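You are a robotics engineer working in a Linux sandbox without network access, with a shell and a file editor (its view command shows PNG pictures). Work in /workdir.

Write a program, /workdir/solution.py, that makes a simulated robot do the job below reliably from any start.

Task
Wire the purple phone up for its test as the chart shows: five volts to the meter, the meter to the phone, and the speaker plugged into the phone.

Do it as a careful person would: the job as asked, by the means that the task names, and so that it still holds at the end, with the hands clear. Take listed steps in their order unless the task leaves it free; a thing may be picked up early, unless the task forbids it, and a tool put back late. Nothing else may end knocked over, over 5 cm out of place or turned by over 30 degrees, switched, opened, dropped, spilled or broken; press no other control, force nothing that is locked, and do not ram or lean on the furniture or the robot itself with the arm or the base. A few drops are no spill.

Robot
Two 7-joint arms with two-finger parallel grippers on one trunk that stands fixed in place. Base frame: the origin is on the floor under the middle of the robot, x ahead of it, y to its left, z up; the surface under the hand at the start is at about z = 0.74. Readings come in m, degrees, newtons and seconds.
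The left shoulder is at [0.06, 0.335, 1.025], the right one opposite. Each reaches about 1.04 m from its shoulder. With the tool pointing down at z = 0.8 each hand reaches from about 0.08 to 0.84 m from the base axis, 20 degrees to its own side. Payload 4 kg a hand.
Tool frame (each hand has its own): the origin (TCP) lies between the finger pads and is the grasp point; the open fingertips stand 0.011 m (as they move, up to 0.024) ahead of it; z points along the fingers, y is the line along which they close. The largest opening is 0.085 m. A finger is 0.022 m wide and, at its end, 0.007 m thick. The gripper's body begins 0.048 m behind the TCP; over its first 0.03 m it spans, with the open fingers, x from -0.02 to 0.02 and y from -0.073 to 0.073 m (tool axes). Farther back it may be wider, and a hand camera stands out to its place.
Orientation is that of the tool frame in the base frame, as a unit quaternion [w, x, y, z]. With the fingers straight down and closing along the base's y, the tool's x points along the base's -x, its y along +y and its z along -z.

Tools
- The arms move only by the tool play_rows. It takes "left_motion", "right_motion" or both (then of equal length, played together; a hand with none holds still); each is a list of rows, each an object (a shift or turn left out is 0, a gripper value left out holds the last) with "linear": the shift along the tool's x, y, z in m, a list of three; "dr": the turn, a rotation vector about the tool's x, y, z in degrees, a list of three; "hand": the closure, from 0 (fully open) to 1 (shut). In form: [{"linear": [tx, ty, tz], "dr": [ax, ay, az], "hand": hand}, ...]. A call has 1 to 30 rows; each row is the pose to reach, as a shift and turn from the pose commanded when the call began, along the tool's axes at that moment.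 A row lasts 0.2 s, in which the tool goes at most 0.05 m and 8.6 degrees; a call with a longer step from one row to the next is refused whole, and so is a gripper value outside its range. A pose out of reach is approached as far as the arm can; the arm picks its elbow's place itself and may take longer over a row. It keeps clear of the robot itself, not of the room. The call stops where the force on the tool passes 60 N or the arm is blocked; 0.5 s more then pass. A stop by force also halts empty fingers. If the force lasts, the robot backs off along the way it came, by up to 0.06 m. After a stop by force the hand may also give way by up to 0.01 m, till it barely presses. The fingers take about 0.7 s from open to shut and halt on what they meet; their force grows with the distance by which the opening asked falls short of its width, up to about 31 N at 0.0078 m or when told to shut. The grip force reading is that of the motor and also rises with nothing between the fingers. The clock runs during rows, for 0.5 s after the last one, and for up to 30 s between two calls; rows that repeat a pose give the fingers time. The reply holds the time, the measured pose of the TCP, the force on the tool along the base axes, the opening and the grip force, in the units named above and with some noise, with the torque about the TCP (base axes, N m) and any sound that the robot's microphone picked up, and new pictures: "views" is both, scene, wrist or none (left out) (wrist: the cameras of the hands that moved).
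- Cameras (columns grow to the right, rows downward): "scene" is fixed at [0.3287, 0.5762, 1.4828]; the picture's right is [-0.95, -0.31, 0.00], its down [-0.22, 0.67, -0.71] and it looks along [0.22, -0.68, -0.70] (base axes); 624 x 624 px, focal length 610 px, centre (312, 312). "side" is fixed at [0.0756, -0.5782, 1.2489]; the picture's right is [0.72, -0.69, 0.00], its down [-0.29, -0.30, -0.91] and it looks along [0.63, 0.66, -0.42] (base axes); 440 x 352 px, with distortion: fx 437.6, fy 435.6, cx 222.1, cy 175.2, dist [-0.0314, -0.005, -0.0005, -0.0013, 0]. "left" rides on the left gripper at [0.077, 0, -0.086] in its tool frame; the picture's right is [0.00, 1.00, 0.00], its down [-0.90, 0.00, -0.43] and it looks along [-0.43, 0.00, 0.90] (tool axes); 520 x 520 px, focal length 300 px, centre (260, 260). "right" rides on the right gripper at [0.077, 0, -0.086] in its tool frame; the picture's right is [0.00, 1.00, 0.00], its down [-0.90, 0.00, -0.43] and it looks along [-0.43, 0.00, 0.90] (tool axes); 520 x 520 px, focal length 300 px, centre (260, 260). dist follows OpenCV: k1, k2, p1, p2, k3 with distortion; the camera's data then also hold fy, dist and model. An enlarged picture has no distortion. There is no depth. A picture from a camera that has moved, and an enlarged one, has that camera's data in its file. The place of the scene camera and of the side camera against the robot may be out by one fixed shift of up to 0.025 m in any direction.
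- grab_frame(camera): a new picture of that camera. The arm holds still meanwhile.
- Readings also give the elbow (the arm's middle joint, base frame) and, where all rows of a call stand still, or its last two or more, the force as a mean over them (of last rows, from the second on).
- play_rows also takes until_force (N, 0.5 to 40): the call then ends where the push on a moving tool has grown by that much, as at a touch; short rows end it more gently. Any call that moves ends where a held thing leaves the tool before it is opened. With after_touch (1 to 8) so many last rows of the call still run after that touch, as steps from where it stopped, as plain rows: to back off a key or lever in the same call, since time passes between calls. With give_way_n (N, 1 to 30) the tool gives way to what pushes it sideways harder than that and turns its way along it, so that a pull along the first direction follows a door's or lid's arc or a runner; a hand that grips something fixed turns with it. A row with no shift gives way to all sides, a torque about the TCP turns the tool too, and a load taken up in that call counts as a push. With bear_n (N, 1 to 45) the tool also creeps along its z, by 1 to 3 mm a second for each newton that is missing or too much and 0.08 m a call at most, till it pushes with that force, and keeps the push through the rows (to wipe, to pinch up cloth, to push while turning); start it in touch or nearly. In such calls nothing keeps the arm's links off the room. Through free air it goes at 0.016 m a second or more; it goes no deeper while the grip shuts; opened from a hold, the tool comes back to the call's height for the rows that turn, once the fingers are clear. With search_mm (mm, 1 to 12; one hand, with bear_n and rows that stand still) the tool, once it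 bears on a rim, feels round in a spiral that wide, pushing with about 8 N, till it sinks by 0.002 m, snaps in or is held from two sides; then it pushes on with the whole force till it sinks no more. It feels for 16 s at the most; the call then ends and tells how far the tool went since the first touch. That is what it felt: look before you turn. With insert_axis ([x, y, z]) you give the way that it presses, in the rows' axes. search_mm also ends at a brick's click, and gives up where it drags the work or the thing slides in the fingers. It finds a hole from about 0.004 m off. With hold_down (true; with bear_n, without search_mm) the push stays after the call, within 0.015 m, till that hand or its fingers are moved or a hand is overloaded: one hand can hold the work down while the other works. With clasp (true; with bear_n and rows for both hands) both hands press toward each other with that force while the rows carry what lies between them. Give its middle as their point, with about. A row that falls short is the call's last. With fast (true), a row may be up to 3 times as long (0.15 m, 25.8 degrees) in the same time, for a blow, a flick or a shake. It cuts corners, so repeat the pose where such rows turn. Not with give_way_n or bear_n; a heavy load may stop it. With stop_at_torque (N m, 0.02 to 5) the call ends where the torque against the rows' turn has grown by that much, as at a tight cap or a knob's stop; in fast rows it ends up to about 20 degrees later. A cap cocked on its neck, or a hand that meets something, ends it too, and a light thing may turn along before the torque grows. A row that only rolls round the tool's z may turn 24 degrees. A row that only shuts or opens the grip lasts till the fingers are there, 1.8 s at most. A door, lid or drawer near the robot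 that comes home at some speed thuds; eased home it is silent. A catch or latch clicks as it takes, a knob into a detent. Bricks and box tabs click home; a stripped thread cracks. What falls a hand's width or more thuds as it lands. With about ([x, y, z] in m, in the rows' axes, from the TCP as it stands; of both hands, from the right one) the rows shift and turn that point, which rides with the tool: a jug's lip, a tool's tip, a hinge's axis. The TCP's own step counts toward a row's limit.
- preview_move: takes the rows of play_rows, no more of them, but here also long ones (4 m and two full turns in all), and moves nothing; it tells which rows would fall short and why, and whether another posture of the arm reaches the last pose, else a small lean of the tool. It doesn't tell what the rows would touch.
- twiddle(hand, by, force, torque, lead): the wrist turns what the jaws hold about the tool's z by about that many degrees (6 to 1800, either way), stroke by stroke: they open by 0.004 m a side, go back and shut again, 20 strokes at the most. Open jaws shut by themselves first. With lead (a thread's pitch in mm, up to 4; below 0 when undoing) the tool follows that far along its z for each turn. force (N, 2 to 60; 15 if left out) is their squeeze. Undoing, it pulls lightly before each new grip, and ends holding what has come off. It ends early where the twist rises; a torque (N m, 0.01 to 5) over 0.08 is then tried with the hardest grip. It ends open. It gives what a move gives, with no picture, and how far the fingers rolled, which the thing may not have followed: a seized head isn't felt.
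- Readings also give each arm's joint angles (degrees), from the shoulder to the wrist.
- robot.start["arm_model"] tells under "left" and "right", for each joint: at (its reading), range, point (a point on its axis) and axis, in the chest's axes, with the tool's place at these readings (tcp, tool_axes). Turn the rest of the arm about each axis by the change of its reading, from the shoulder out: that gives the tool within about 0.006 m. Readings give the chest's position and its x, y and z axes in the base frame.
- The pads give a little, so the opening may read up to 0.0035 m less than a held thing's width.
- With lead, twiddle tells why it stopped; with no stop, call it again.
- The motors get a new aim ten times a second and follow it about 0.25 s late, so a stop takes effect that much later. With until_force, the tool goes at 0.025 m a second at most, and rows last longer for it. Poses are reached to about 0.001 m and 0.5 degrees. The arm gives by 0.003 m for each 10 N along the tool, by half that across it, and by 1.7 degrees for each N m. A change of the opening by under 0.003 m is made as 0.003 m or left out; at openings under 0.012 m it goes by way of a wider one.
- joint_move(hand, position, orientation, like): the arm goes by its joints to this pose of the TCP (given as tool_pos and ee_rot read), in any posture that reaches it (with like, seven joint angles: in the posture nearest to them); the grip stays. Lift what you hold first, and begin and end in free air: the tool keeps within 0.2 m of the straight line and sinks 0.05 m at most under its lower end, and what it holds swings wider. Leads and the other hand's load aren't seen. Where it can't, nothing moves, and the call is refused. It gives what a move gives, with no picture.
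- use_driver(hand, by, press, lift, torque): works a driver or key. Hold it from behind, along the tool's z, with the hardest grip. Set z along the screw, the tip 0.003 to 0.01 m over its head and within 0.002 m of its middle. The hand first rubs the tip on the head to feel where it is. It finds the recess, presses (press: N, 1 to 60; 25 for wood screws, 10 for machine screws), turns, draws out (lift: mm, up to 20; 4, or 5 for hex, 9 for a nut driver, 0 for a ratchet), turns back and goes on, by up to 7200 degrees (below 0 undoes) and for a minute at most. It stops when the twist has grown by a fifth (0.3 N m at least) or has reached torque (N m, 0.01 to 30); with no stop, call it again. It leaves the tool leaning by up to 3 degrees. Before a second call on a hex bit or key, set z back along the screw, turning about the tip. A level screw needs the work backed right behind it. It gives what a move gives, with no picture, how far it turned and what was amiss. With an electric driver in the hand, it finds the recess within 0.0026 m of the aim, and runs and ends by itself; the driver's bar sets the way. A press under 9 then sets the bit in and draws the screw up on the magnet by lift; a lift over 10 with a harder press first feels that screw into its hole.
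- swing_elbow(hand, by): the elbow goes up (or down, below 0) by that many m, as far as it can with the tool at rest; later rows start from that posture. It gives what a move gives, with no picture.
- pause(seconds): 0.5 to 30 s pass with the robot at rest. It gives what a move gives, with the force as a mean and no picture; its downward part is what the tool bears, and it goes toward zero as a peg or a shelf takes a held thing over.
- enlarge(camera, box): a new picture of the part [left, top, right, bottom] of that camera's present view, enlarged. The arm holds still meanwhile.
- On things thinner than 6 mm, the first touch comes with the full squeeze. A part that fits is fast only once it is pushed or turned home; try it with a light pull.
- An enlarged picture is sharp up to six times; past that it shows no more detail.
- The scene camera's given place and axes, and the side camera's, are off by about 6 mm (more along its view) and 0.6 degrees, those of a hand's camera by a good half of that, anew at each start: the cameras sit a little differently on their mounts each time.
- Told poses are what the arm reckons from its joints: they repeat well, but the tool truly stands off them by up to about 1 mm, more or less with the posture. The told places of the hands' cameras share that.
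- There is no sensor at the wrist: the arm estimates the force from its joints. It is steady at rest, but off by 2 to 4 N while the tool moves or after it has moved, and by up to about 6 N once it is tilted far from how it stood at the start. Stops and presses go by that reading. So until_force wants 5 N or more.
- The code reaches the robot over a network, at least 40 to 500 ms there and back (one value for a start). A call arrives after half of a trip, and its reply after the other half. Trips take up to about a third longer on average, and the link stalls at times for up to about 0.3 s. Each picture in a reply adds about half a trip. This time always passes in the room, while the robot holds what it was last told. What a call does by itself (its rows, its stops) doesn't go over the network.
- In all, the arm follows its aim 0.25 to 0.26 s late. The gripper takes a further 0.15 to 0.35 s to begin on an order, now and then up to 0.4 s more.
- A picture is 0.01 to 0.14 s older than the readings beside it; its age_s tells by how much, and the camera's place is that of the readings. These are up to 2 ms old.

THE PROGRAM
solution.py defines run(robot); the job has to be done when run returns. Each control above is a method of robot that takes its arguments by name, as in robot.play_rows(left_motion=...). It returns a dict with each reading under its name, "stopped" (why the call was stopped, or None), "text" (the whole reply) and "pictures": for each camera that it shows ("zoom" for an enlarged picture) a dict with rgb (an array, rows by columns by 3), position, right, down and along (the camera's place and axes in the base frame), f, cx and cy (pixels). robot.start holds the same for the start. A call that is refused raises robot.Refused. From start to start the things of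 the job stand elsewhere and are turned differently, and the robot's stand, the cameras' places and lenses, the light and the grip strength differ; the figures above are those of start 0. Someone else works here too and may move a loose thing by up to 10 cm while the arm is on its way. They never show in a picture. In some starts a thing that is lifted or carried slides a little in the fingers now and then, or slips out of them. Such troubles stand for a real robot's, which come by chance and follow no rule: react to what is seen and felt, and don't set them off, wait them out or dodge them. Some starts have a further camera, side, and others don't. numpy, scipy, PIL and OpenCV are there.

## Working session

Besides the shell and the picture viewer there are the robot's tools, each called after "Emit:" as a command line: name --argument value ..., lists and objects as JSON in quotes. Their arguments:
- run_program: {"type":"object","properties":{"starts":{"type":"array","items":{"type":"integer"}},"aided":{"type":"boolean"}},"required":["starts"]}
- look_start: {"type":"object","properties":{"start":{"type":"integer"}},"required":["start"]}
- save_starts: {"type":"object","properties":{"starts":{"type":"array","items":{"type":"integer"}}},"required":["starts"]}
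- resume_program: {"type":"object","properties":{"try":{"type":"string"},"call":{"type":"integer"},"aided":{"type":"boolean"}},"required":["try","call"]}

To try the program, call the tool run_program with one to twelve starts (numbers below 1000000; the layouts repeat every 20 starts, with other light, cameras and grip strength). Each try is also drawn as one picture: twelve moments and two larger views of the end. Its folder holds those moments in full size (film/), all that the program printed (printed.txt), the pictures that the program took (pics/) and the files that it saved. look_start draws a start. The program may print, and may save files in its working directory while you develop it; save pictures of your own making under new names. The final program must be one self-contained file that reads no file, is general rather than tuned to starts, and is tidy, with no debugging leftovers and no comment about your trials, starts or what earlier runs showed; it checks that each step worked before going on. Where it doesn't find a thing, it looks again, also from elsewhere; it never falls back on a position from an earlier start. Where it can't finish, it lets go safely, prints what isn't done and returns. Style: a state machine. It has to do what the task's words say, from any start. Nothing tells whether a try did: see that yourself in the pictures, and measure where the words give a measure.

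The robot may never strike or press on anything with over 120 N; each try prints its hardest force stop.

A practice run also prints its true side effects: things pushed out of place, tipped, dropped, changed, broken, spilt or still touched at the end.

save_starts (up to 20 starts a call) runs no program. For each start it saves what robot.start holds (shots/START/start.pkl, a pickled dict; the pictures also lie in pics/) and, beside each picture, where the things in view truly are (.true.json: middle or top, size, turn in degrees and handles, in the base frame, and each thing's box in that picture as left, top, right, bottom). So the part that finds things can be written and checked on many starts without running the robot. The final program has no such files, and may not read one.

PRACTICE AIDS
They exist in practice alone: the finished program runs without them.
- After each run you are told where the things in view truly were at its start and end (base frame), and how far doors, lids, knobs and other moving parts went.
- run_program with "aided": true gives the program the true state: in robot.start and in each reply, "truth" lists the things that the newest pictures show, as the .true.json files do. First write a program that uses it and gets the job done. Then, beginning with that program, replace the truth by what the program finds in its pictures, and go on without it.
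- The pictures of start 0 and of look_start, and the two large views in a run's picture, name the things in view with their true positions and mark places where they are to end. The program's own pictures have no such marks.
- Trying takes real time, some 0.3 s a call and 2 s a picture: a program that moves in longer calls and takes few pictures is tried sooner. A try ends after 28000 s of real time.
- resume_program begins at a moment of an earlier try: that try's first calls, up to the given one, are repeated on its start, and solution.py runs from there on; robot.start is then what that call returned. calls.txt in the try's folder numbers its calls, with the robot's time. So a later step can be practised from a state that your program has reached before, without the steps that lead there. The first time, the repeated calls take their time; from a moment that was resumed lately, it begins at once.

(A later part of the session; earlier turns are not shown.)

```bash
cd /workdir && cat parts/m_cell.py parts/n_hand.py
```

```text
# ---------------------------------------------------------------- both arms at the bench

class Cell:
    """Moves the arms about the bench, one at a time, and finds the devices."""

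    SWIVEL = 45.0
    SAFE_HEIGHT = 0.16

    def __init__(self, robot):
        self.link = Link(robot)
        self.left, self.right = self.arms = [Arm(self.link, name) for name in ("left", "right")]
        self.supply = Device("supply", ("barrel", "barrel"), 48 * MM)
        self.meter = Device("meter", ("barrel", "wide"), 48 * MM)
        self.phone = Device("phone", ("narrow", "jack"), 30 * MM)
        self.bench = None
        self.aimed = set()

    @property
    def table(self):
        return self.bench.pose.p[2] if self.bench else NOMINAL_TABLE

    def arms_for(self, point):
        """Both arms, the one on that point's side first."""
        return self.arms if self.bench.pose.into(point)[1] > -0.08 else self.arms[::-1]

    def reach(self, arm, *poses):
        """The fewest degrees that any joint keeps from its limit at those poses; -1 if out of reach."""
        solutions = [arm.model.solve(pose, self.SWIVEL) if abs(tool_yaw(pose)) < 160 else None for pose in poses]
        return min(-1.0 if joints is None else arm.model.margin(joints) for joints in solutions)

    def take_posture(self, arm, pose):
        joints = arm.model.solve(pose, self.SWIVEL)
        if joints is None:
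            raise Trouble(f"the {arm.name} arm has no posture for its aim")
        arm.take_posture(pose, joints)

    def travel(self, arm, goal, opening=None):
        """Takes the empty hand to goal, over the devices where they are in the way."""
        start, widest = arm.pose, max(arm.opening, opening or 0.0)
        line = [start.towards(goal, share) for share in np.linspace(0, 1, 9)]
        lowest = min(start.p[2], goal.p[2]) - self.table
        if lowest >= self.SAFE_HEIGHT - 5 * MM or (self.bench and lowest > 0.075 and
                                                   all(self.bench.clearance(pose, widest) > 0.012 for pose in line)):
            arm.move(goal, opening=opening)
            return
        above = [pose.shifted(UP * max(self.table + self.SAFE_HEIGHT - pose.p[2], 0.0)) for pose in (start, goal)]
        if opening is not None and opening > arm.opening + 3 * MM:
            arm.move(above[0])
            above = above[1:]
        arm.move(*above, goal, opening=opening)

    def park(self, arm):
        pose = Pose(np.array([0.34, arm.model.side * 0.38, 1.05]), tool_turn(-10 * arm.model.side, 10))
        if np.linalg.norm(arm.pose.p - pose.p) > 0.02:
            self.travel(arm, pose, FULL_OPENING)

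    def use(self, arm):
        """Gets the other arm out of this one's way."""
        self.park(self.right if arm is self.left else self.left)
        return arm

    def calibrate(self, arm):
        for turned in (0, 25, -25):
            if turned:
                arm.move(Pose(arm.pose.p, tool_turn(turned, 0)), opening=FULL_OPENING)
            pads = [PadPicture(arm.look(arm.pose.out([0.008, side * 0.046, -0.008]), 0.05), side) for side in (-1, 1)]
            mount = fit_mount(pads, arm.told_mount)
            if mount:
                arm.mount = mount
                return
        print(f"The {arm.name} camera is used as told: its pads weren't seen clearly.")

    def find_row(self):
        """Rough poses of the supply, the meter and the phone."""
        views = []
        for x, y, tilt in ((0.40, 0.18, 20), (0.34, 0.22, 10), (0.46, 0.15, 30)):
            for arm in self.arms:
                self.travel(arm, Pose(np.array([x, arm.model.side * y, 1.05]), tool_turn(0, tilt)), FULL_OPENING)
                views.append(arm.look())
            supply, phone, speaker = (find_device(views, colour, NOMINAL_TABLE + SOCKET_HEIGHT)
                                      for colour in ("blue", "purple", "teal"))
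            if supply is not None and phone is not None:
                yaw = yaw_of(supply - (phone - 0.014 * heading(0) if speaker is None else speaker)) - 90
                supply, phone = supply - 0.043 * heading(yaw), phone - 0.056 * heading(yaw)
                return [Pose(point, turn(yaw)) for point in (supply, (supply + phone) / 2, phone)]
        raise Trouble("the supply and the phone weren't both seen")

    def measure(self, arm, device, guess):
        """Finds the device's sockets, and returns the pictures that showed them."""
        for swing, tilt, distance, span in ((20, 22, 0.21, 0.15), (14, 30, 0.23, 0.19), (26, 15, 0.24, 0.24)):
            views = []
            for side in (1, -1):
                self.travel(arm, arm.aim(guess.p, guess.yaw + side * swing, tilt, distance))
                views.append(arm.look(guess.p, span))
            device.pose = locate_face(views, device, guess)
            if device.pose and arm not in self.aimed:
                self.travel(arm, arm.aim(device.pose.p, guess.yaw, 20, 0.38))
                arm.mount = fit_camera_turn(arm, views + [arm.look(device.pose.p, 0.13)], device)
                self.aimed.add(arm)
                device.pose = locate_face(views, device, device.pose)
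            if device.pose:
                return views
        raise Trouble(f"the sockets of the {device.name} weren't found")

    def picture(self, arm, point, span):
        """An enlarged picture, taken again while the bench is washed out in it."""
        views = []
        for _ in range(5):
            views.append(arm.look(point, span))
            if bench_colour(views[-1]).min() < 228:
                break
        return min(views, key=lambda view: bench_colour(view).min())

    def survey(self, arm, shift):
        """A plan of all the leads, seen from above the middle of the bench."""
        facing = tool_turn(self.bench.yaw, 0)
        poses = [Pose(self.bench.at(x, shift - 0.04, z) - facing @ arm.mount.p, facing)
                 for x, z in ((-0.20, 0.42), (-0.21, 0.39), (-0.23, 0.36))]
        pose = next((pose for pose in poses if self.reach(arm, pose) > 5), poses[-1])
        self.travel(self.use(arm), pose, FULL_OPENING)
        if abs(arm.model.swivel(arm.model.forward(arm.joints)[1])[0] - self.SWIVEL) > 20:
            note('swivel', arm.model.swivel(arm.model.forward(arm.joints)[1])[0])
            self.take_posture(arm, pose)
        return Plan(self.bench, [self.picture(arm, self.bench.at(-0.135, y), 0.38) for y in (0.085, -0.17)], 0.7 * MM)


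# ---------------------------------------------------------------- handling

class Handler:
    """Takes up plugs and cables, carries them, and pushes plugs home."""

    HARDEST_PUSH = 46.0

    def __init__(self, cell):
        self.cell, self.bench = cell, cell.bench
        self.back = -heading(self.bench.yaw)
        self.holding = None

    def ease(self, grasp, *goals):
        """The joints' margin in degrees from that grasp through those poses; below zero if the hand can't go there."""
        way = [grasp.tool(lift) for lift in (0.0, 0.025, HOVER, 0.08, 0.12)]
        if any(self.bench.clearance(pose, grasp.opening) < 2.5 * MM for pose in way):
            return -1.0
        return self.cell.reach(grasp.arm, way[0], grasp.tool(self.cell.SAFE_HEIGHT), way[0].towards(goals[0], 0.5), *goals) - 6.0

    def look_again(self, grasp):
        """From just above, corrects the grasp to where its thing now lies."""
        height = 0.9 * grasp.kind.height if grasp.kind else CABLE / 2
        for _ in range(2):
            plan = Plan(self.bench, [self.cell.picture(grasp.arm, grasp.spot.p, 0.085)], 0.35 * MM, grasp.spot.p, height)
            if grasp.kind:
                spots = [plug.pose for plug in find_plugs(plan, grasp.colour) if plug.kind == grasp.kind and plug.score > 0.55]
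            else:
                spots = [follow_cable(plan, grasp.colour, grasp.spot)]
            for spot in spots:
                if spot and np.linalg.norm(spot.p - grasp.spot.p) < 10 * MM and abs(wrap(spot.yaw - grasp.spot.yaw)) < 25:
                    note('refined', (grasp.spot.into(spot.p) / MM).round(1), round(wrap(spot.yaw - grasp.spot.yaw)))
                    grasp.spot = spot
                    return
        raise Trouble(f"the {grasp.colour} lead isn't where it was seen")

    def touch_down(self, grasp):
        """Lowers the open fingers round the thing, and finds the table's height by touching it."""
        arm = grasp.arm
        arm.move(grasp.tool(17 * MM))
        arm.settle(grasp.tool(17 * MM))
        if arm.opening < grasp.opening - 3 * MM:
            arm.grip(grasp.opening)
        rows = arm.rows_through([grasp.tool(4 * MM)], 4 * MM)
        rows += arm.rows_through([grasp.tool(4 * MM), grasp.tool(-9 * MM)], MM)[-14:]
        touched = arm.play(rows, until_force=7)["stopped"]
        height = arm.pose.p[2] - grasp.tool().p[2]
        note('touch', round(height / MM, 2), bool(touched), arm.force)
        if not touched or height > 2.5 * MM:
            raise Trouble("the fingers didn't come down on the bare table")
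        arm.table += height
        arm.move(grasp.tool(0.7 * MM))

    def shut_on(self, grasp):
        self.holding = grasp
        grasp.arm.grip(0.0)
        note('grip', grasp.arm.opening, grasp.arm.reading('gripper_force'))
        self.check_grip(grasp)

    def check_grip(self, grasp):
        if not grasp.holds:
            raise Trouble(f"the fingers don't hold the {grasp.colour} lead as meant: they are {grasp.arm.opening / MM:.1f} mm apart")

    def take(self, grasp, wired):
        """Takes hold; beside a wired lead the fingers go down shut, and push it aside as they open."""
        arm = self.cell.use(grasp.arm)
        self.cell.travel(arm, grasp.tool(HOVER), grasp.opening)
        self.look_again(grasp)
        if self.bench.clearance(grasp.tool(), grasp.opening) < MM:
            raise Trouble(f"the {grasp.colour} lead lies too near a device")
        if any(lead.outside_loop(grasp.strip([0.0])).min() < grasp.opening / 2 + 14 * MM for lead in wired):
            arm.grip(2 * MM)
        self.touch_down(grasp)
        self.shut_on(grasp)

    def let_go(self, arm):
        arm.grip(max(arm.opening + 6 * MM, 13 * MM))
        self.holding = None
        arm.move(arm.pose.nudged([0, 0, -30, 0, 0, 0]), step=0.015)

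    def lay(self, grasp, lifting, laying):
        """Lifts the held cable, stopping if it catches, and lays it down elsewhere."""
        grasp.arm.move(*lifting, step=0.02, until_force=14)
        grasp.arm.move(laying[0], step=0.025)
        self.check_grip(grasp)
        grasp.arm.move(*laying[1:], step=0.015)
        self.let_go(grasp.arm)

    def put_down(self, grasp, place=None):
        """Lays what is held on the table: at place, or else where it is, clear of the devices."""
        arm = grasp.arm
        if arm.pose.p[2] > grasp.tool(15 * MM).p[2]:
            clear = arm.pose.shifted(self.back * np.clip(self.bench.pose.into(arm.pose.p)[0] + 0.08, 0.0, 0.07))
            above = clear if place is None else Pose(np.r_[place[:2], clear.p[2]], clear.R)
            arm.move(clear, above, step=0.015)
            down = above.shifted(UP * (grasp.tool(2 * MM).p[2] - above.p[2]))
            arm.play(arm.rows_through([down], 0.008), until_force=7)
        self.let_go(arm)

    @staticmethod
    def before(socket, grasp, held, gap):
        """The tool's pose with the plug's tip that far before the socket, whose height goes by the touched table."""
        middle = socket.out([-(HALF_BODY + grasp.kind.tip + gap), 0.0, 0.0])
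        return Pose(np.r_[middle[:2], grasp.arm.table + SOCKET_HEIGHT], socket.R) @ held.inverse()

    def bring(self, grasp, held, socket, run_up):
        """Carries the plug to just before its socket, and returns how far it has slid in the fingers, if that shows."""
        arm, start = grasp.arm, grasp.arm.pose
        staging = self.before(socket, grasp, held, run_up).shifted(UP * 0.02)
        away = self.back * np.clip(self.bench.pose.into(grasp.spot.p)[0] + 0.06, 0.0, 0.04)
        arm.move(start.shifted(UP * 0.012), start.shifted(away + UP * (staging.p[2] - start.p[2])), staging,
                 self.before(socket, grasp, held, 0.02), self.before(socket, grasp, held, 7 * MM), step=0.02)
        self.check_grip(grasp)
        return self.offset(arm, arm.pose @ held, grasp.kind)

    def offset(self, arm, plug, kind):
        return front_offset(arm.look(plug.out([4 * MM, 0, 4 * MM]), 0.075), plug, kind)

    def push(self, grasp, held, socket):
        """Pushes along the socket's axis and takes the load off again; returns whether it snapped, and the tip's depth."""
        arm, axis, tip = grasp.arm, socket.R[:, 0], grasp.kind.tip
        start, unloaded, asked = arm.pose, arm.force, 0.0
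        while True:
            reply = arm.advance(3 * MM * axis)
            asked += 3 * MM
            force = (unloaded - arm.force) @ axis
            depth = socket.into((arm.pose @ held).out([HALF_BODY + tip, 0, 0]))[0]
            snapped = "snap" in reply["text"]
            note('   push', round(asked / MM), round(force, 1), (socket.into((arm.pose @ held).out([HALF_BODY + tip, 0, 0])) / MM).round(1), snapped)
            limit = self.HARDEST_PUSH if depth > 1.5 * MM else 18.0
            if snapped or reply["stopped"] or force > limit or depth > tip + 2.5 * MM or asked > 0.04:
                break
        if not reply["stopped"]:
            if snapped:
                arm.advance(1.5 * MM * axis)
                asked += 1.5 * MM
            snapped |= "snap" in arm.advance(((arm.pose.p - start.p) @ axis - asked - 0.5 * MM) * axis)["text"]
        note('   rest', (socket.into((arm.pose @ held).out([HALF_BODY, 0, 0])) / MM).round(1), (socket.R.T @ (arm.force - unloaded)).round(1))
        return snapped, depth

    def plug_in(self, grasp, held, socket):
        """Pushes the plug in, trying beside the aim while the tip meets the face; returns whether it snapped."""
        arm = grasp.arm
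        for side, up in ((0, 0), (0, 2.5), (0, -2.5), (2.5, 0), (-2.5, 0)):
            ready = self.before(socket, grasp, held, 3 * MM).shifted(socket.R @ [0, side * MM, up * MM])
            arm.move(ready, step=0.01)
            arm.settle(ready)
            snapped, depth = self.push(grasp, held, socket)
            self.check_grip(grasp)
            if snapped or depth > 1.5 * MM:
                return snapped
            arm.advance(self.back * (depth + 4 * MM))
        raise Trouble(f"the {grasp.kind.name} plug didn't find its socket")

    def at_socket(self, arm, joint, gap=0.0):
        """The grasp for the plug where it sits in its socket, its body that far short of the face."""
        spot = Pose(np.r_[joint.socket.out([-HALF_BODY - gap, 0, 0])[:2], arm.table + SOCKET_HEIGHT], joint.socket.R)
        return Grasp(arm, joint.kind.colour, spot, 10, joint.kind, SOCKET_HEIGHT - joint.kind.height / 2)

    def gap_at(self, arm, joint):
        """How far the plug's body shows short of the face, or None where no plug shows there."""
        offset = self.offset(arm, self.at_socket(arm, joint).spot, joint.kind)
        note('   gap', joint.kind.name, offset and round(-offset / MM, 1))
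        return None if offset is None else -offset

    def push_again(self, arm, joint, gap):
        """Takes hold of a plug that sits in its socket and pushes it home; returns whether it snapped."""
        grasp = self.at_socket(arm, joint, gap)
        self.cell.travel(arm, grasp.tool(0.03), grasp.opening - 3 * MM)
        arm.move(grasp.tool(0.7 * MM), step=0.008, until_force=10)
        arm.grip(0.0)
        snapped = grasp.holds and self.push(grasp, grasp.in_hand(), joint.socket)[0]
        arm.grip(grasp.opening - 3 * MM)
        self.let_go(arm)
        return snapped
```

```bash
cd /workdir && cat parts/o_plan.py parts/p_job.py dbg.py
```

```text
# ---------------------------------------------------------------- choosing the next step

class Planner:
    """Chooses, from one plan of the table, which plug to take or which lead to lay elsewhere first."""

    def __init__(self, handler, leads, plan):
        self.handler, self.bench, self.leads, self.plan = handler, handler.bench, leads, plan
        self.wired = [lead for lead in leads if not lead.free.any()]
        self.lines = {lead: lead.seen(plan) for lead in leads if lead.free.any()}

    def covered(self, lead, by):
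        """The length over which the lead runs under the other one."""
        return sample(self.plan.masks[by.colour].astype(float), self.plan.cell(self.lines[lead])).sum() * 2 * MM

    def near(self, lead):
        """The lead itself, and the unwired ones that lie near it or on its course."""
        places = np.concatenate([self.lines[lead], self.best_course(lead)[0]])
        return [lead] + [other for other in self.lines
                         if other is not lead and self.plan.room(places, self.plan.masks[other.colour]).min() < 0.015]

    def best_course(self, lead):
        """Where to lay the lead so that it has the most room, and that room."""
        others = self.plan.others(lead.colour, *(other.colour for other in self.wired))
        earlier = self.leads[:self.leads.index(lead)]
        depths = (0.07, 0.09, 0.11) if lead.free.all() else (0.10, 0.12, 0.14, 0.16, 0.18)
        shifts = np.arange(-0.03, 0.065 if lead.free.all() else 0.035, 0.01)
        courses = np.array([lead.course(depth, shift) for depth in depths for shift in shifts])
        costs = [0.04 * abs(depth - 0.09) + 0.05 * abs(shift) for depth in depths for shift in shifts]
        rooms = np.minimum(self.plan.room(courses, others), 0.022)
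        plugs = np.array([min(lead.plug_ends(room).min(), *(other.outside_loop(lead.plug_ends(course)).min() - 0.008 for other in earlier), 1.0)
                          for course, room in zip(courses, rooms)])
        best = (plugs + rooms.min(1) + rooms.mean(1) - costs).argmax()
        return courses[best], min(plugs[best], rooms[best].min())

    def worth_moving(self, leads):
        """Those leads, with the ones first that have a free course to go to and don't lie on it yet."""
        def drawback(lead):
            course, room = self.best_course(lead)
            ends = [lead.plug_ends(line)[[0, -1], :2] for line in (course, self.lines[lead])]
            return (room < 6 * MM) + (np.abs(ends[0] - ends[1]).max() < 0.02) + 0.3 * lead.relays

        return sorted((lead for lead in leads if len(self.lines[lead]) >= 50), key=drawback)

    def in_the_way(self, lead):
        """The leads to lay elsewhere before this one is wired, the likeliest first."""
        for later in self.leads[self.leads.index(lead) + 1:]:
            if not lead.free.all() or len(self.lines[later]) < 50 or lead.relays + later.relays >= 5:
                continue
            under, over = self.covered(lead, later), self.covered(later, lead)
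            blocked = lead.outside_loop(later.plug_ends(self.lines[later])).min() < 0.016
            note('way', lead.colour, later.colour, round(under / MM, 1), round(over / MM, 1), blocked)
            if blocked or under > max(over, 1.5 * MM):
                return self.worth_moving([lead, later] if over > max(under, 1.5 * MM) else [later, lead])
        return []

    def relay(self, lead):
        """A grasp on the lead's cable, the way to lift it and the way to lay it on its best course, or None."""
        line, course = self.lines[lead], self.best_course(lead)[0]
        if lead.free.all():
            places = [(index, index * len(course) // len(line)) for index in range(26, len(line) - 26, 3)]
            places.sort(key=lambda place: abs(place[0] - len(line) / 2))
        else:
            places = [(index, index) if lead.free[0] else (len(line) - index, len(course) - index)
                      for index in range(29, min(len(line) - 26, 85), 3)]
        for index, target in places:
            options = []
            for way, tilt, arm in itertools.product((1, -1), (0, 20), self.handler.cell.arms):
                grasp = Grasp(arm, lead.colour, line_pose(line, index, way), tilt)
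                if grasp.room(self.plan, self.wired) > 2.5 * MM:
                    laying = self.laying(lead, Grasp(arm, lead.colour, line_pose(course, target, way), tilt), course, target)
                    options.append((min(self.handler.ease(grasp, laying[0], laying[-1]), 25) - 0.2 * tilt, grasp, laying))
            ease, grasp, laying = max(options, key=lambda option: option[0], default=(-1, None, None))
            if ease > 0:
                note('relay', lead.colour, index, len(line), grasp.arm.name, grasp.tilt, round(ease), *((self.bench.pose.into(p.p)[:2] / MM).round() for p in (grasp.spot, laying[-1])), round(tool_yaw(grasp.tool())), round(tool_yaw(laying[-1])))
                return grasp, self.lifting(lead, grasp, index, laying[0].p[2]), laying
        return None

    def lifting(self, lead, grasp, index, top):
        """The hand's way out from the devices and the wired leads, and up till the free ends hang."""
        start, line = grasp.tool(), self.lines[lead]
        ends = lead.plug_ends(line)
        under_loop = any(other.outside_loop(ends).min() < 0 for other in self.wired)
        away = np.clip(self.bench.pose.into(ends)[:, 0].max() + (0.12 if under_loop else 0.04), 0.0, 0.08)
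        if not lead.free.all():
            anchor, tether = lead.joints[lead.free.argmin()].socket.p, 2 * MM * (len(line) - index if lead.free[0] else index)
            while away > 0 and np.linalg.norm(grasp.spot.p + away * self.handler.back - anchor) > 0.92 * tether:
                away = max(away - 5 * MM, 0.0)
        out = start.shifted(away * self.handler.back + UP * 0.015)
        return [out, out.shifted(UP * (top - out.p[2]))]

    @staticmethod
    def laying(lead, goal, course, target):
        """The hand's way down to goal, drawn along the course so that the hanging ends settle on it."""
        ends = [end for end, free in zip((course[target::-1], course[target:]), lead.free) if free]
        longest = max(len(end) for end in ends)
        ends = [end for end in ends if len(end) > 0.55 * longest]
        way = []
        for share in (1.0, 0.7, 0.4, 0.15, 0.0):
            over = np.mean([end[min(int(0.95 * share * longest), len(end) - 1)] for end in ends], axis=0)
            way.append(goal.tool(2 * MM).shifted(over - course[target] + UP * share * longest * 2 * MM))
        return [way[0].shifted(UP * 0.025)] + way

    def plug(self, lead):
        """A grasp on one of the lead's plugs that can be brought to its socket, with that joint, or None."""
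        line = self.lines[lead]
        plugs = [plug for plug in find_plugs(self.plan, lead.colour) if plug.score > 0.55]
        note('plugs', [(p.kind.name, round(p.score, 2), (self.bench.pose.into(p.pose.p)[:2] / MM).round(), round(wrap(p.pose.yaw - self.bench.yaw))) for p in plugs])
        pairs = [(joint, plug) for joint in lead.joints for plug in plugs if plug.kind == joint.kind and not joint.made]
        if lead.joints[0].kind == lead.joints[1].kind:
            pairs = [(joint, plug) for joint, plug in pairs[::-1] if not lead.free.all()
                     or joint is lead.joints[np.linalg.norm(line[[0, -1]] - plug.pose.p, axis=1).argmin()]]
        for tilt, (joint, plug) in itertools.product((10, 18), pairs):
            for arm in self.handler.cell.arms_for(joint.socket.p):
                grasp = Grasp(arm, lead.colour, plug.pose, tilt, plug.kind)
                goal = joint.socket @ plug.pose.inverse() @ grasp.tool()
                note('  try', joint.name, arm.name, tilt, round(grasp.room(self.plan, self.wired) / MM, 1), round(self.handler.ease(grasp, goal)))
                if grasp.room(self.plan, self.wired) > 1.5 * MM and self.handler.ease(grasp, goal) > 0:
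                    return grasp, joint
        return None

    def free_place(self, joint):
        """A place on the table before that socket with room to lay its plug down."""
        places = np.array([joint.socket.out([x, y, 0.0]) for x in (-0.08, -0.10) for y in (0.0, -0.015, 0.015, -0.03, 0.03)])
        rooms = [self.plan.room(places, self.plan.others(joint.kind.colour, *(lead.colour for lead in self.wired))),
                 *(lead.outside_loop(places) for lead in self.wired)]
        return places[np.minimum(np.min(rooms, axis=0), 0.028).argmax()]


# ---------------------------------------------------------------- the job

class Job:
    """The state machine: each state is a method that returns the next one."""

    MAX_SETBACKS = 25
    MAX_MISSES = 9
    MAX_RELAYS = 8

    def __init__(self, robot):
        self.cell = Cell(robot)
        self.leads = []
        self.setbacks = self.misses = self.failed_picks = 0
        self.handler = self.planner = self.lead = self.joint = self.grasp = self.held = self.ways = None

    def run(self):
        state = self.prepare
        while state:
            note('---', state.__name__, self.cell.link.reply['time_s'])
            try:
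                state = state()
            except Trouble as trouble:
                print(f"Setback: {trouble}.")
                note('SETBACK', trouble)
                self.setbacks += 1
                self.misses += 1
                state = self.recover if self.setbacks <= self.MAX_SETBACKS + 3 else self.report

    def prepare(self):
        for arm in self.cell.arms:
            self.cell.take_posture(arm, Pose(np.array([0.40, arm.model.side * 0.18, 1.05]), tool_turn(0, 20)))
            self.cell.calibrate(arm)
        return self.find_sockets

    def find_sockets(self):
        cell = self.cell
        supply, meter, phone = cell.find_row()
        cell.measure(cell.use(cell.right), cell.phone, phone)
        views = cell.measure(cell.use(cell.left), cell.supply, supply)
        cell.measure(cell.left, cell.meter, meter)
        note('heights', [round(d.pose.p[2] / MM, 1) for d in (cell.supply, cell.meter, cell.phone)])
        five_volts = min((1, -1), key=lambda side: sum(label_width(view, cell.supply.socket(side)) for view in views))
        bench = cell.bench = Bench(cell.supply, cell.meter, cell.phone)
        bench.joints = [Joint("red lead to the supply's 5 V", BARREL, cell.supply.socket(five_volts)),
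                        Joint("red lead to the meter's IN", BARREL, cell.meter.socket(1)),
                        Joint("white lead to the meter's OUT", WIDE, cell.meter.socket(-1)),
                        Joint("white lead to the phone's USB", NARROW, cell.phone.socket(1)),
                        Joint("speaker's lead to the phone's jack", JACK, cell.phone.socket(-1))]
        ends = bench.joints + [Joint("speaker's own end", JACK, bench.speaker, made=True)]
        self.leads = [Lead(bench, left, right) for left, right in zip(ends[::2], ends[1::2])]
        for arm in cell.arms:
            arm.table = bench.pose.p[2]
        self.handler, self.misses = Handler(cell), 0
        return self.survey

    def survey(self):
        """Looks at the table, from elsewhere after each miss, and chooses the next step."""
        lead = next((lead for lead in self.leads if lead.free.any()), None)
        if lead is None:
            return self.inspect
        arm = self.cell.arms_for(lead.joints[0].socket.p)[self.misses // 2 % 2]
        self.planner = Planner(self.handler, self.leads, self.cell.survey(arm, (0.0, 0.05, -0.05)[self.misses % 3]))
        snapshot(self)
        shake_up = self.planner.worth_moving([lead]) if self.failed_picks >= 2 else []
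        if any(self.choose_relay(one) for one in self.planner.in_the_way(lead) + shake_up):
            return self.relay
        choice = self.planner.plug(lead)
        if choice:
            self.lead, (self.grasp, self.joint) = lead, choice
            return self.pick
        if any(self.choose_relay(one) for one in self.planner.worth_moving(self.planner.near(lead))):
            return self.relay
        raise Trouble(f"no way to take the {lead.colour} lead was seen")

    def choose_relay(self, lead):
        choice = lead.relays < self.MAX_RELAYS and self.planner.relay(lead)
        if choice:
            self.lead, self.joint, (self.grasp, *self.ways) = lead, None, choice
        return bool(choice)

    def relay(self):
        self.failed_picks = 0
        self.handler.take(self.grasp, self.planner.wired)
        self.lead.relays += 1
        self.handler.lay(self.grasp, *self.ways)
        return self.survey

    def pick(self):
        self.failed_picks += 1
        self.handler.take(self.grasp, self.planner.wired)
        self.failed_picks = 0
        self.held = self.grasp.in_hand()
        peek(self, 'taken')
        return self.carry

    def carry(self):
        slid = self.handler.bring(self.grasp, self.held, self.joint.socket, 0.10 if self.lead.free.all() else 0.035)
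        note('slid', slid and round(slid / MM, 1))
        peek(self, 'carried')
        if slid is None or abs(slid) > 2 * MM:
            self.joint.slides += 1
            if self.joint.slides % 3:
                raise Trouble(f"the {self.grasp.kind.name} plug doesn't sit in the fingers as it was taken")
        return self.insert

    def insert(self):
        arm = self.grasp.arm
        snapped = self.handler.plug_in(self.grasp, self.held, self.joint.socket)
        peek(self, 'pressed')
        self.handler.let_go(arm)
        peek(self, 'released')
        self.confirm(arm, self.joint, snapped)
        self.misses = 0
        return self.survey

    def confirm(self, arm, joint, snapped):
        """Counts the joint as made if its plug has snapped in and shows at the face; else pushes it again first."""
        joint.made = False
        for attempt in range(3):
            gap = self.handler.gap_at(arm, joint)
            if gap is not None and gap < (3.5 * MM if snapped else 1.5 * MM) and (snapped or attempt):
                joint.made = True
                return
            if attempt < 2:
                snapped |= self.handler.push_again(arm, joint, np.clip(gap or 0.0, 0.0, joint.kind.tip))
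        raise Trouble(f"the {joint.name} isn't home")

    def inspect(self):
        for joint in self.cell.bench.joints:
            arm = self.cell.use(self.cell.arms_for(joint.socket.p)[0])
            self.cell.travel(arm, self.handler.at_socket(arm, joint).tool(0.03), 0.03)
            self.confirm(arm, joint, True)
        return self.finish

    def recover(self):
        """Lays down what is held and frees the hands; then goes on, or gives up."""
        if self.handler:
            grasp, self.handler.holding = self.handler.holding, None
            if grasp and grasp.arm.opening > 1.2 * MM:
                self.handler.put_down(grasp, self.joint and self.planner.free_place(self.joint))
            for arm in self.cell.arms:
                if arm.opening < 0.02 and arm.reading("gripper_force") > 5:
                    self.handler.let_go(arm)
        if self.setbacks > self.MAX_SETBACKS or self.misses > self.MAX_MISSES:
            return self.finish
        return self.survey if self.handler else self.prepare

    def finish(self):
        for arm in self.cell.arms:
            self.cell.park(arm)
        return self.report

    def report(self):
        undone = [joint.name for joint in self.cell.bench.joints if not joint.made] if self.handler else ["any of the wiring"]
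        print("Not done: " + "; ".join(undone) + "." if undone else "All five plugs are home.")


def run(robot):
    Job(robot).run()


import pickle, builtins, sys
LOG = open('log.txt', 'w'); DATA = []
np.set_printoptions(suppress=True, precision=3, linewidth=200, legacy='1.25')
def note(*a): builtins.print(*a, file=LOG, flush=True)
def keep(tag, arm, v, **k):
    DATA.append(dict(tag=tag, arm=arm.name, rgb=v.rgb.astype(np.uint8), told=(v.pose.p, v.pose.R), f=v.f, centre=v.centre, tool=(arm.pose.p, arm.pose.R), opening=arm.opening, truth=arm.link.reply.get('truth'), time=arm.link.reply['time_s'], **k))
def snapshot(job):
    p = job.planner.plan; im = np.dstack([p.seen * 60.] * 3)
    for c, col in (('red', (0, 0, 255)), ('green', (0, 255, 0)), ('white', (255, 255, 255))): im += p.leads[c][..., None] * np.array(col) * (.4 + .6 * p.masks[c][..., None])
    for l in job.planner.lines: cv2.polylines(im, [p.cell(job.planner.best_course(l)[0]).round().astype('int32')], False, (255, 160, 0), 1)
    cv2.imwrite(f"plan_{int(job.cell.link.reply['time_s']):04d}.png", im.clip(0, 255).astype('uint8')[::-1, ::-1])
def peek(job, tag):
    g = job.grasp; arm = g.arm; P = arm.pose @ job.held if tag != 'released' else job.joint.socket.shifted(-job.joint.socket.R[:, 0] * HALF_BODY)
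    v = arm.look(P.out([.004, 0, .004]), .075); keep(tag, arm, v, kind=g.kind.name, plug=(P.p, P.R), socket=(job.joint.socket.p, job.joint.socket.R), bench=[d.pose.p for d in (job.cell.supply, job.cell.meter, job.cell.phone)])
    T = [t for t in arm.link.reply.get('truth') or [] if g.kind.name in t['name'] and 'plug' in t['name']]
    if T:
        t = min(T, key=lambda t: np.linalg.norm(P.p - t['centre'])); o = dict(barrel=0, wide=.5, narrow=2, jack=-2)[g.kind.name]
        note('   truth', tag, (P.into(t['centre']) / MM + [o, 0, 0]).round(1), round(wrap(t['yaw'] + 90 - P.yaw)), t['tilt'])
_run = run
def run(robot):
    try: _run(robot)
    finally: pickle.dump(DATA, open('data3.pkl', 'wb'))

_Plan = Plan.__init__
def _init(self, bench, views, pixel, around=None, height=4.5 * MM):
    DATA.append(dict(tag='plan', views=[dict(rgb=v.rgb.astype(np.uint8), told=(v.pose.p, v.pose.R), f=v.f, centre=v.centre) for v in views], pixel=pixel, around=around, height=height, bench=(bench.pose.p, bench.pose.R, bench.boxes), joints=[(j.socket.p, j.made) for j in bench.joints]))
    _Plan(self, bench, views, pixel, around, height)
Plan.__init__ = _init
Job.MAX_SETBACKS = 6
```

Emit:
run_program --starts '[70,71,72,73,74,75,76,77,78,79]'

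```text
start 70: the program ran to its end; ended at 301 s after 238 calls; force stops 0; side effects: none; picture: runs/019_start70/film.png
truly, at the start (base frame, m): red lead middle [0.42, 0.082, 0.742]; red barrel plug middle [0.5, 0.127, 0.745], turned -93.0 degrees; red barrel plug middle [0.494, 0.028, 0.745], turned -93.0 degrees; white lead middle [0.516, 0.08, 0.742]; wide white plug middle [0.608, 0.11, 0.744], turned -105.0 degrees; narrow white plug middle [0.579, 0.009, 0.744], turned -105.0 degrees; green lead middle [0.503, -0.158, 0.743]; green jack plug middle [0.527, -0.09, 0.745], turned -97.0 degrees; yellow foam pad middle [0.421, -0.338, 0.744], turned -96.0 degrees; silver pressure plate middle [0.584, -0.36, 0.745], turned -98.0 degrees; green rubber bed middle [0.408, -0.432, 0.744], turned -100.0 degrees
truly, at the end (base frame, m): red lead middle [0.582, 0.145, 0.773]; red barrel plug middle [0.665, 0.18, 0.782], turned -98.0 degrees; red barrel plug middle [0.653, 0.089, 0.782], turned -98.0 degrees; white lead middle [0.559, -0.003, 0.774]; wide white plug middle [0.646, 0.041, 0.782], turned -98.0 degrees; narrow white plug middle [0.63, -0.066, 0.782], turned -98.0 degrees; green lead middle [0.544, -0.142, 0.757]; green jack plug middle [0.629, -0.097, 0.782], turned -98.0 degrees; green rubber bed middle [0.408, -0.432, 0.744], turned -100.0 degrees; yellow foam pad middle [0.421, -0.338, 0.744], turned -96.0 degrees; screen press middle [0.481, -0.563, 0.775], turned -98.0 degrees; silver pressure plate middle [0.584, -0.36, 0.745], turned -98.0 degrees; gold phone body middle [0.571, -0.454, 0.744], turned -97.0 degrees
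All five plugs are home.

start 71: the program ran to its end; ended at 253 s after 200 calls; force stops 0; side effects: none; picture: runs/019_start71/film.png
truly, at the start (base frame, m): red lead middle [0.378, 0.04, 0.742]; red barrel plug middle [0.409, 0.127, 0.745], turned -52.0 degrees; red barrel plug middle [0.471, 0.048, 0.745], turned -52.0 degrees; white lead middle [0.53, -0.053, 0.742]; wide white plug middle [0.58, 0.028, 0.744], turned -65.0 degrees; narrow white plug middle [0.623, -0.068, 0.744], turned -65.0 degrees; green lead middle [0.626, -0.192, 0.743]; green jack plug middle [0.598, -0.133, 0.745], turned -57.0 degrees
truly, at the end (base frame, m): red lead middle [0.485, 0.099, 0.774]; red barrel plug middle [0.525, 0.179, 0.782], turned -57.0 degrees; red barrel plug middle [0.575, 0.102, 0.782], turned -57.0 degrees; white lead middle [0.565, -0.027, 0.774]; wide white plug middle [0.601, 0.062, 0.782], turned -57.0 degrees; narrow white plug middle [0.659, -0.03, 0.782], turned -57.0 degrees; green lead middle [0.644, -0.143, 0.758]; green jack plug middle [0.679, -0.053, 0.782], turned -57.0 degrees
All five plugs are home.

start 72: the program ran to its end; ended at 243 s after 208 calls; force stops 0; side effects: none; picture: runs/019_start72/film.png
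truly, at the start (base frame, m): red lead middle [0.407, 0.183, 0.742]; red barrel plug middle [0.499, 0.173, 0.745], turned -129.0 degrees; red barrel plug middle [0.436, 0.095, 0.745], turned -129.0 degrees; white lead middle [0.366, -0.01, 0.742]; wide white plug middle [0.458, 0.018, 0.744], turned -107.0 degrees; narrow white plug middle [0.426, -0.083, 0.744], turned -107.0 degrees; green lead middle [0.409, -0.26, 0.743]; green jack plug middle [0.447, -0.219, 0.745], turned -98.0 degrees; silver pressure plate middle [0.484, -0.435, 0.745], turned -98.0 degrees; yellow foam pad middle [0.321, -0.411, 0.744], turned -96.0 degrees; gold phone body middle [0.47, -0.529, 0.744], turned -97.0 degrees; green rubber bed middle [0.307, -0.505, 0.744], turned -100.0 degrees
truly, at the end (base frame, m): red lead middle [0.487, 0.07, 0.771]; red barrel plug middle [0.571, 0.104, 0.782], turned -99.0 degrees; red barrel plug middle [0.557, 0.013, 0.781], turned -98.0 degrees; white lead middle [0.464, -0.078, 0.773]; wide white plug middle [0.55, -0.035, 0.782], turned -98.0 degrees; narrow white plug middle [0.533, -0.142, 0.782], turned -98.0 degrees; green lead middle [0.447, -0.214, 0.757]; green jack plug middle [0.532, -0.173, 0.782], turned -98.0 degrees; yellow foam pad middle [0.321, -0.411, 0.744], turned -96.0 degrees; green rubber bed middle [0.307, -0.505, 0.744], turned -100.0 degrees; silver pressure plate middle [0.484, -0.435, 0.745], turned -98.0 degrees; gold phone body middle [0.47, -0.529, 0.744], turned -97.0 degrees; screen press middle [0.379, -0.637, 0.775], turned -98.0 degrees
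All five plugs are home.

start 73: the program ran to its end; ended at 384 s after 270 calls; force stops 0; side effects: none; picture: runs/019_start73/film.png
truly, at the start (base frame, m): red lead middle [0.531, 0.225, 0.742]; red barrel plug middle [0.622, 0.237, 0.745], turned -115.0 degrees; red barrel plug middle [0.58, 0.146, 0.745], turned -115.0 degrees; white lead middle [0.516, -0.059, 0.746]; wide white plug middle [0.6, -0.015, 0.744], turned -95.0 degrees; narrow white plug middle [0.589, -0.119, 0.744], turned -95.0 degrees; green lead middle [0.478, -0.163, 0.743]; green jack plug middle [0.5, -0.089, 0.745], turned -91.0 degrees; yellow foam pad middle [0.4, -0.343, 0.744], turned -94.0 degrees; silver pressure plate middle [0.564, -0.362, 0.745], turned -96.0 degrees
truly, at the end (base frame, m): red lead middle [0.55, 0.143, 0.77]; red barrel plug middle [0.631, 0.18, 0.781], turned -96.0 degrees; red barrel plug middle [0.621, 0.089, 0.782], turned -96.0 degrees; white lead middle [0.531, -0.004, 0.776]; wide white plug middle [0.616, 0.041, 0.782], turned -96.0 degrees; narrow white plug middle [0.602, -0.067, 0.782], turned -97.0 degrees; green lead middle [0.519, -0.144, 0.756]; green jack plug middle [0.603, -0.097, 0.782], turned -97.0 degrees; yellow foam pad middle [0.4, -0.343, 0.744], turned -94.0 degrees; green rubber bed middle [0.389, -0.437, 0.744], turned -98.0 degrees; screen press middle [0.465, -0.567, 0.775], turned -96.0 degrees; silver pressure plate middle [0.564, -0.362, 0.745], turned -96.0 degrees; gold phone body middle [0.553, -0.456, 0.744], turned -95.0 degrees
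Setback: the wide plug doesn't sit in the fingers as it was taken.
Setback: the wide plug doesn't sit in the fingers as it was taken.
All five plugs are home.

start 74: the program ran to its end; ended at 259 s after 198 calls; force stops 0; side effects: none; picture: runs/019_start74/film.png
truly, at the start (base frame, m): red lead middle [0.325, 0.261, 0.742]; red barrel plug middle [0.406, 0.305, 0.745], turned -94.0 degrees; red barrel plug middle [0.398, 0.205, 0.745], turned -94.0 degrees; white lead middle [0.364, 0.058, 0.742]; wide white plug middle [0.434, 0.123, 0.744], turned -80.0 degrees; narrow white plug middle [0.451, 0.02, 0.744], turned -80.0 degrees; green lead middle [0.473, -0.128, 0.743]; green jack plug middle [0.485, -0.07, 0.745], turned -82.0 degrees; yellow foam pad middle [0.457, -0.316, 0.744], turned -74.0 degrees; silver pressure plate middle [0.617, -0.277, 0.745], turned -76.0 degrees
truly, at the end (base frame, m): red lead middle [0.429, 0.192, 0.773]; red barrel plug middle [0.493, 0.255, 0.782], turned -76.0 degrees; red barrel plug middle [0.515, 0.166, 0.782], turned -76.0 degrees; white lead middle [0.463, 0.047, 0.775]; wide white plug middle [0.527, 0.119, 0.782], turned -76.0 degrees; narrow white plug middle [0.551, 0.013, 0.782], turned -76.0 degrees; green lead middle [0.499, -0.086, 0.756]; green jack plug middle [0.562, -0.015, 0.782], turned -76.0 degrees; yellow foam pad middle [0.457, -0.316, 0.744], turned -74.0 degrees; green rubber bed middle [0.479, -0.408, 0.744], turned -78.0 degrees; screen press middle [0.595, -0.503, 0.775], turned -76.0 degrees; silver pressure plate middle [0.617, -0.277, 0.745], turned -76.0 degrees; gold phone body middle [0.64, -0.369, 0.744], turned -75.0 degrees
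All five plugs are home.

start 75: the program ran to its end; ended at 277 s after 200 calls; force stops 0; side effects: none; picture: runs/019_start75/film.png
truly, at the start (base frame, m): red lead middle [0.523, 0.072, 0.742]; red barrel plug middle [0.573, 0.148, 0.745], turned -65.0 degrees; red barrel plug middle [0.615, 0.057, 0.745], turned -65.0 degrees; white lead middle [0.461, -0.049, 0.742]; wide white plug middle [0.53, 0.017, 0.744], turned -80.0 degrees; narrow white plug middle [0.547, -0.087, 0.744], turned -80.0 degrees; green lead middle [0.5, -0.2, 0.743]; green jack plug middle [0.531, -0.155, 0.745], turned -94.0 degrees; yellow foam pad middle [0.424, -0.355, 0.744], turned -93.0 degrees; silver pressure plate middle [0.589, -0.368, 0.745], turned -95.0 degrees
truly, at the end (base frame, m): red lead middle [0.558, 0.138, 0.773]; red barrel plug middle [0.639, 0.176, 0.782], turned -95.0 degrees; red barrel plug middle [0.632, 0.084, 0.782], turned -94.0 degrees; white lead middle [0.544, -0.012, 0.773]; wide white plug middle [0.628, 0.036, 0.782], turned -95.0 degrees; narrow white plug middle [0.618, -0.072, 0.782], turned -95.0 degrees; green lead middle [0.537, -0.149, 0.757]; green jack plug middle [0.619, -0.103, 0.782], turned -95.0 degrees; yellow foam pad middle [0.424, -0.355, 0.744], turned -93.0 degrees; green rubber bed middle [0.417, -0.45, 0.744], turned -97.0 degrees; screen press middle [0.497, -0.576, 0.775], turned -95.0 degrees; silver pressure plate middle [0.589, -0.368, 0.745], turned -95.0 degrees; gold phone body middle [0.581, -0.463, 0.744], turned -94.0 degrees
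All five plugs are home.

start 76: the program ran to its end; ended at 323 s after 212 calls; force stops 0; side effects: none; picture: runs/019_start76/film.png
truly, at the start (base frame, m): red lead middle [0.32, 0.086, 0.744]; red barrel plug middle [0.352, 0.173, 0.745], turned -53.0 degrees; red barrel plug middle [0.412, 0.093, 0.746], turned -52.0 degrees; white lead middle [0.402, 0.056, 0.742]; wide white plug middle [0.472, 0.122, 0.744], turned -78.0 degrees; narrow white plug middle [0.488, 0.019, 0.744], turned -80.0 degrees; green lead middle [0.486, -0.116, 0.743]; green jack plug middle [0.498, -0.059, 0.745], turned -76.0 degrees; silver pressure plate middle [0.625, -0.256, 0.745], turned -77.0 degrees; yellow foam pad middle [0.464, -0.293, 0.744], turned -75.0 degrees; gold phone body middle [0.646, -0.349, 0.744], turned -76.0 degrees; green rubber bed middle [0.485, -0.386, 0.744], turned -79.0 degrees; screen press middle [0.599, -0.483, 0.775], turned -77.0 degrees
truly, at the end (base frame, m): red lead middle [0.444, 0.216, 0.772]; red barrel plug middle [0.51, 0.278, 0.782], turned -77.0 degrees; red barrel plug middle [0.53, 0.188, 0.782], turned -77.0 degrees; white lead middle [0.476, 0.07, 0.775]; wide white plug middle [0.541, 0.141, 0.782], turned -77.0 degrees; narrow white plug middle [0.563, 0.035, 0.782], turned -77.0 degrees; green lead middle [0.51, -0.063, 0.757]; green jack plug middle [0.574, 0.006, 0.782], turned -77.0 degrees; green rubber bed middle [0.485, -0.386, 0.744], turned -79.0 degrees; yellow foam pad middle [0.464, -0.293, 0.744], turned -75.0 degrees; screen press middle [0.599, -0.483, 0.775], turned -77.0 degrees; gold phone body middle [0.646, -0.349, 0.744], turned -76.0 degrees; silver pressure plate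 middle [0.625, -0.256, 0.745], turned -77.0 degrees
All five plugs are home.

start 77: the program ran to its end; ended at 392 s after 260 calls; force stops 0; side effects: none; picture: runs/019_start77/film.png
truly, at the start (base frame, m): red lead middle [0.384, 0.12, 0.742]; red barrel plug middle [0.476, 0.121, 0.745], turned -122.0 degrees; red barrel plug middle [0.423, 0.038, 0.745], turned -121.0 degrees; white lead middle [0.404, -0.025, 0.742]; wide white plug middle [0.493, 0.015, 0.744], turned -97.0 degrees; narrow white plug middle [0.473, -0.088, 0.744], turned -99.0 degrees; green lead middle [0.439, -0.176, 0.743]; green jack plug middle [0.502, -0.143, 0.745], turned -102.0 degrees; silver pressure plate middle [0.494, -0.369, 0.745], turned -100.0 degrees; yellow foam pad middle [0.332, -0.339, 0.744], turned -98.0 degrees; gold phone body middle [0.477, -0.462, 0.744], turned -99.0 degrees; green rubber bed middle [0.314, -0.432, 0.744], turned -102.0 degrees
truly, at the end (base frame, m): red lead middle [0.515, 0.136, 0.774]; red barrel plug middle [0.6, 0.167, 0.782], turned -101.0 degrees; red barrel plug middle [0.583, 0.077, 0.782], turned -100.0 degrees; white lead middle [0.486, -0.01, 0.774]; wide white plug middle [0.574, 0.029, 0.782], turned -101.0 degrees; narrow white plug middle [0.552, -0.077, 0.782], turned -100.0 degrees; green lead middle [0.466, -0.145, 0.754]; green jack plug middle [0.551, -0.108, 0.781], turned -101.0 degrees; yellow foam pad middle [0.332, -0.339, 0.744], turned -98.0 degrees; green rubber bed middle [0.314, -0.432, 0.744], turned -102.0 degrees; silver pressure plate middle [0.494, -0.369, 0.745], turned -100.0 degrees; gold phone body middle [0.477, -0.462, 0.744], turned -99.0 degrees; screen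 press middle [0.381, -0.566, 0.775], turned -100.0 degrees; white touch screen middle [0.428, -0.699, 0.755], turned -101.0 degrees; screen mat middle [0.428, -0.699, 0.747], turned -100.0 degrees
Setback: the wide plug doesn't sit in the fingers as it was taken.
Setback: the wide plug doesn't sit in the fingers as it was taken.
Setback: the narrow plug doesn't sit in the fingers as it was taken.
All five plugs are home.

start 78: the program ran to its end; ended at 255 s after 212 calls; force stops 0; side effects: none; picture: runs/019_start78/film.png
truly, at the start (base frame, m): red lead middle [0.415, 0.097, 0.742]; red barrel plug middle [0.464, 0.175, 0.745], turned -65.0 degrees; red barrel plug middle [0.506, 0.084, 0.745], turned -65.0 degrees; white lead middle [0.454, -0.078, 0.742]; wide white plug middle [0.511, -0.001, 0.744], turned -70.0 degrees; narrow white plug middle [0.546, -0.1, 0.744], turned -70.0 degrees; green lead middle [0.616, -0.212, 0.743]; green jack plug middle [0.596, -0.163, 0.745], turned -54.0 degrees
truly, at the end (base frame, m): red lead middle [0.456, 0.094, 0.773]; red barrel plug middle [0.495, 0.175, 0.782], turned -56.0 degrees; red barrel plug middle [0.547, 0.099, 0.782], turned -56.0 degrees; white lead middle [0.538, -0.031, 0.774]; wide white plug middle [0.573, 0.059, 0.782], turned -56.0 degrees; narrow white plug middle [0.633, -0.032, 0.782], turned -56.0 degrees; green lead middle [0.619, -0.145, 0.758]; green jack plug middle [0.652, -0.055, 0.782], turned -56.0 degrees; yellow foam pad middle [0.656, -0.374, 0.744], turned -54.0 degrees
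All five plugs are home.

start 79: the program ran to its end; ended at 287 s after 230 calls; force stops 0; side effects: none; picture: runs/019_start79/film.png
truly, at the start (base frame, m): red lead middle [0.362, 0.107, 0.744]; red barrel plug middle [0.452, 0.135, 0.745], turned -102.0 degrees; red barrel plug middle [0.422, 0.04, 0.745], turned -104.0 degrees; white lead middle [0.364, 0.115, 0.742]; wide white plug middle [0.406, 0.204, 0.744], turned -62.0 degrees; narrow white plug middle [0.466, 0.08, 0.744], turned -81.0 degrees; green lead middle [0.448, -0.147, 0.743]; green jack plug middle [0.472, -0.085, 0.745], turned -95.0 degrees; yellow foam pad middle [0.392, -0.338, 0.744], turned -86.0 degrees; silver pressure plate middle [0.557, -0.333, 0.745], turned -88.0 degrees; green rubber bed middle [0.395, -0.433, 0.744], turned -90.0 degrees; gold phone body middle [0.559, -0.428, 0.744], turned -87.0 degrees
truly, at the end (base frame, m): red lead middle [0.472, 0.166, 0.773]; red barrel plug middle [0.547, 0.213, 0.782], turned -88.0 degrees; red barrel plug middle [0.55, 0.121, 0.782], turned -88.0 degrees; white lead middle [0.486, 0.001, 0.767]; wide white plug middle [0.551, 0.073, 0.782], turned -88.0 degrees; narrow white plug middle [0.553, -0.036, 0.784], turned 92.0 degrees; green lead middle [0.482, -0.124, 0.756]; green jack plug middle [0.558, -0.066, 0.782], turned -88.0 degrees; yellow foam pad middle [0.392, -0.338, 0.744], turned -86.0 degrees; green rubber bed middle [0.395, -0.433, 0.744], turned -90.0 degrees; screen press middle [0.488, -0.55, 0.775], turned -88.0 degrees; silver pressure plate middle [0.557, -0.333, 0.745], turned -88.0 degrees; gold phone body middle [0.559, -0.428, 0.744], turned -87.0 degrees
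All five plugs are home.
```

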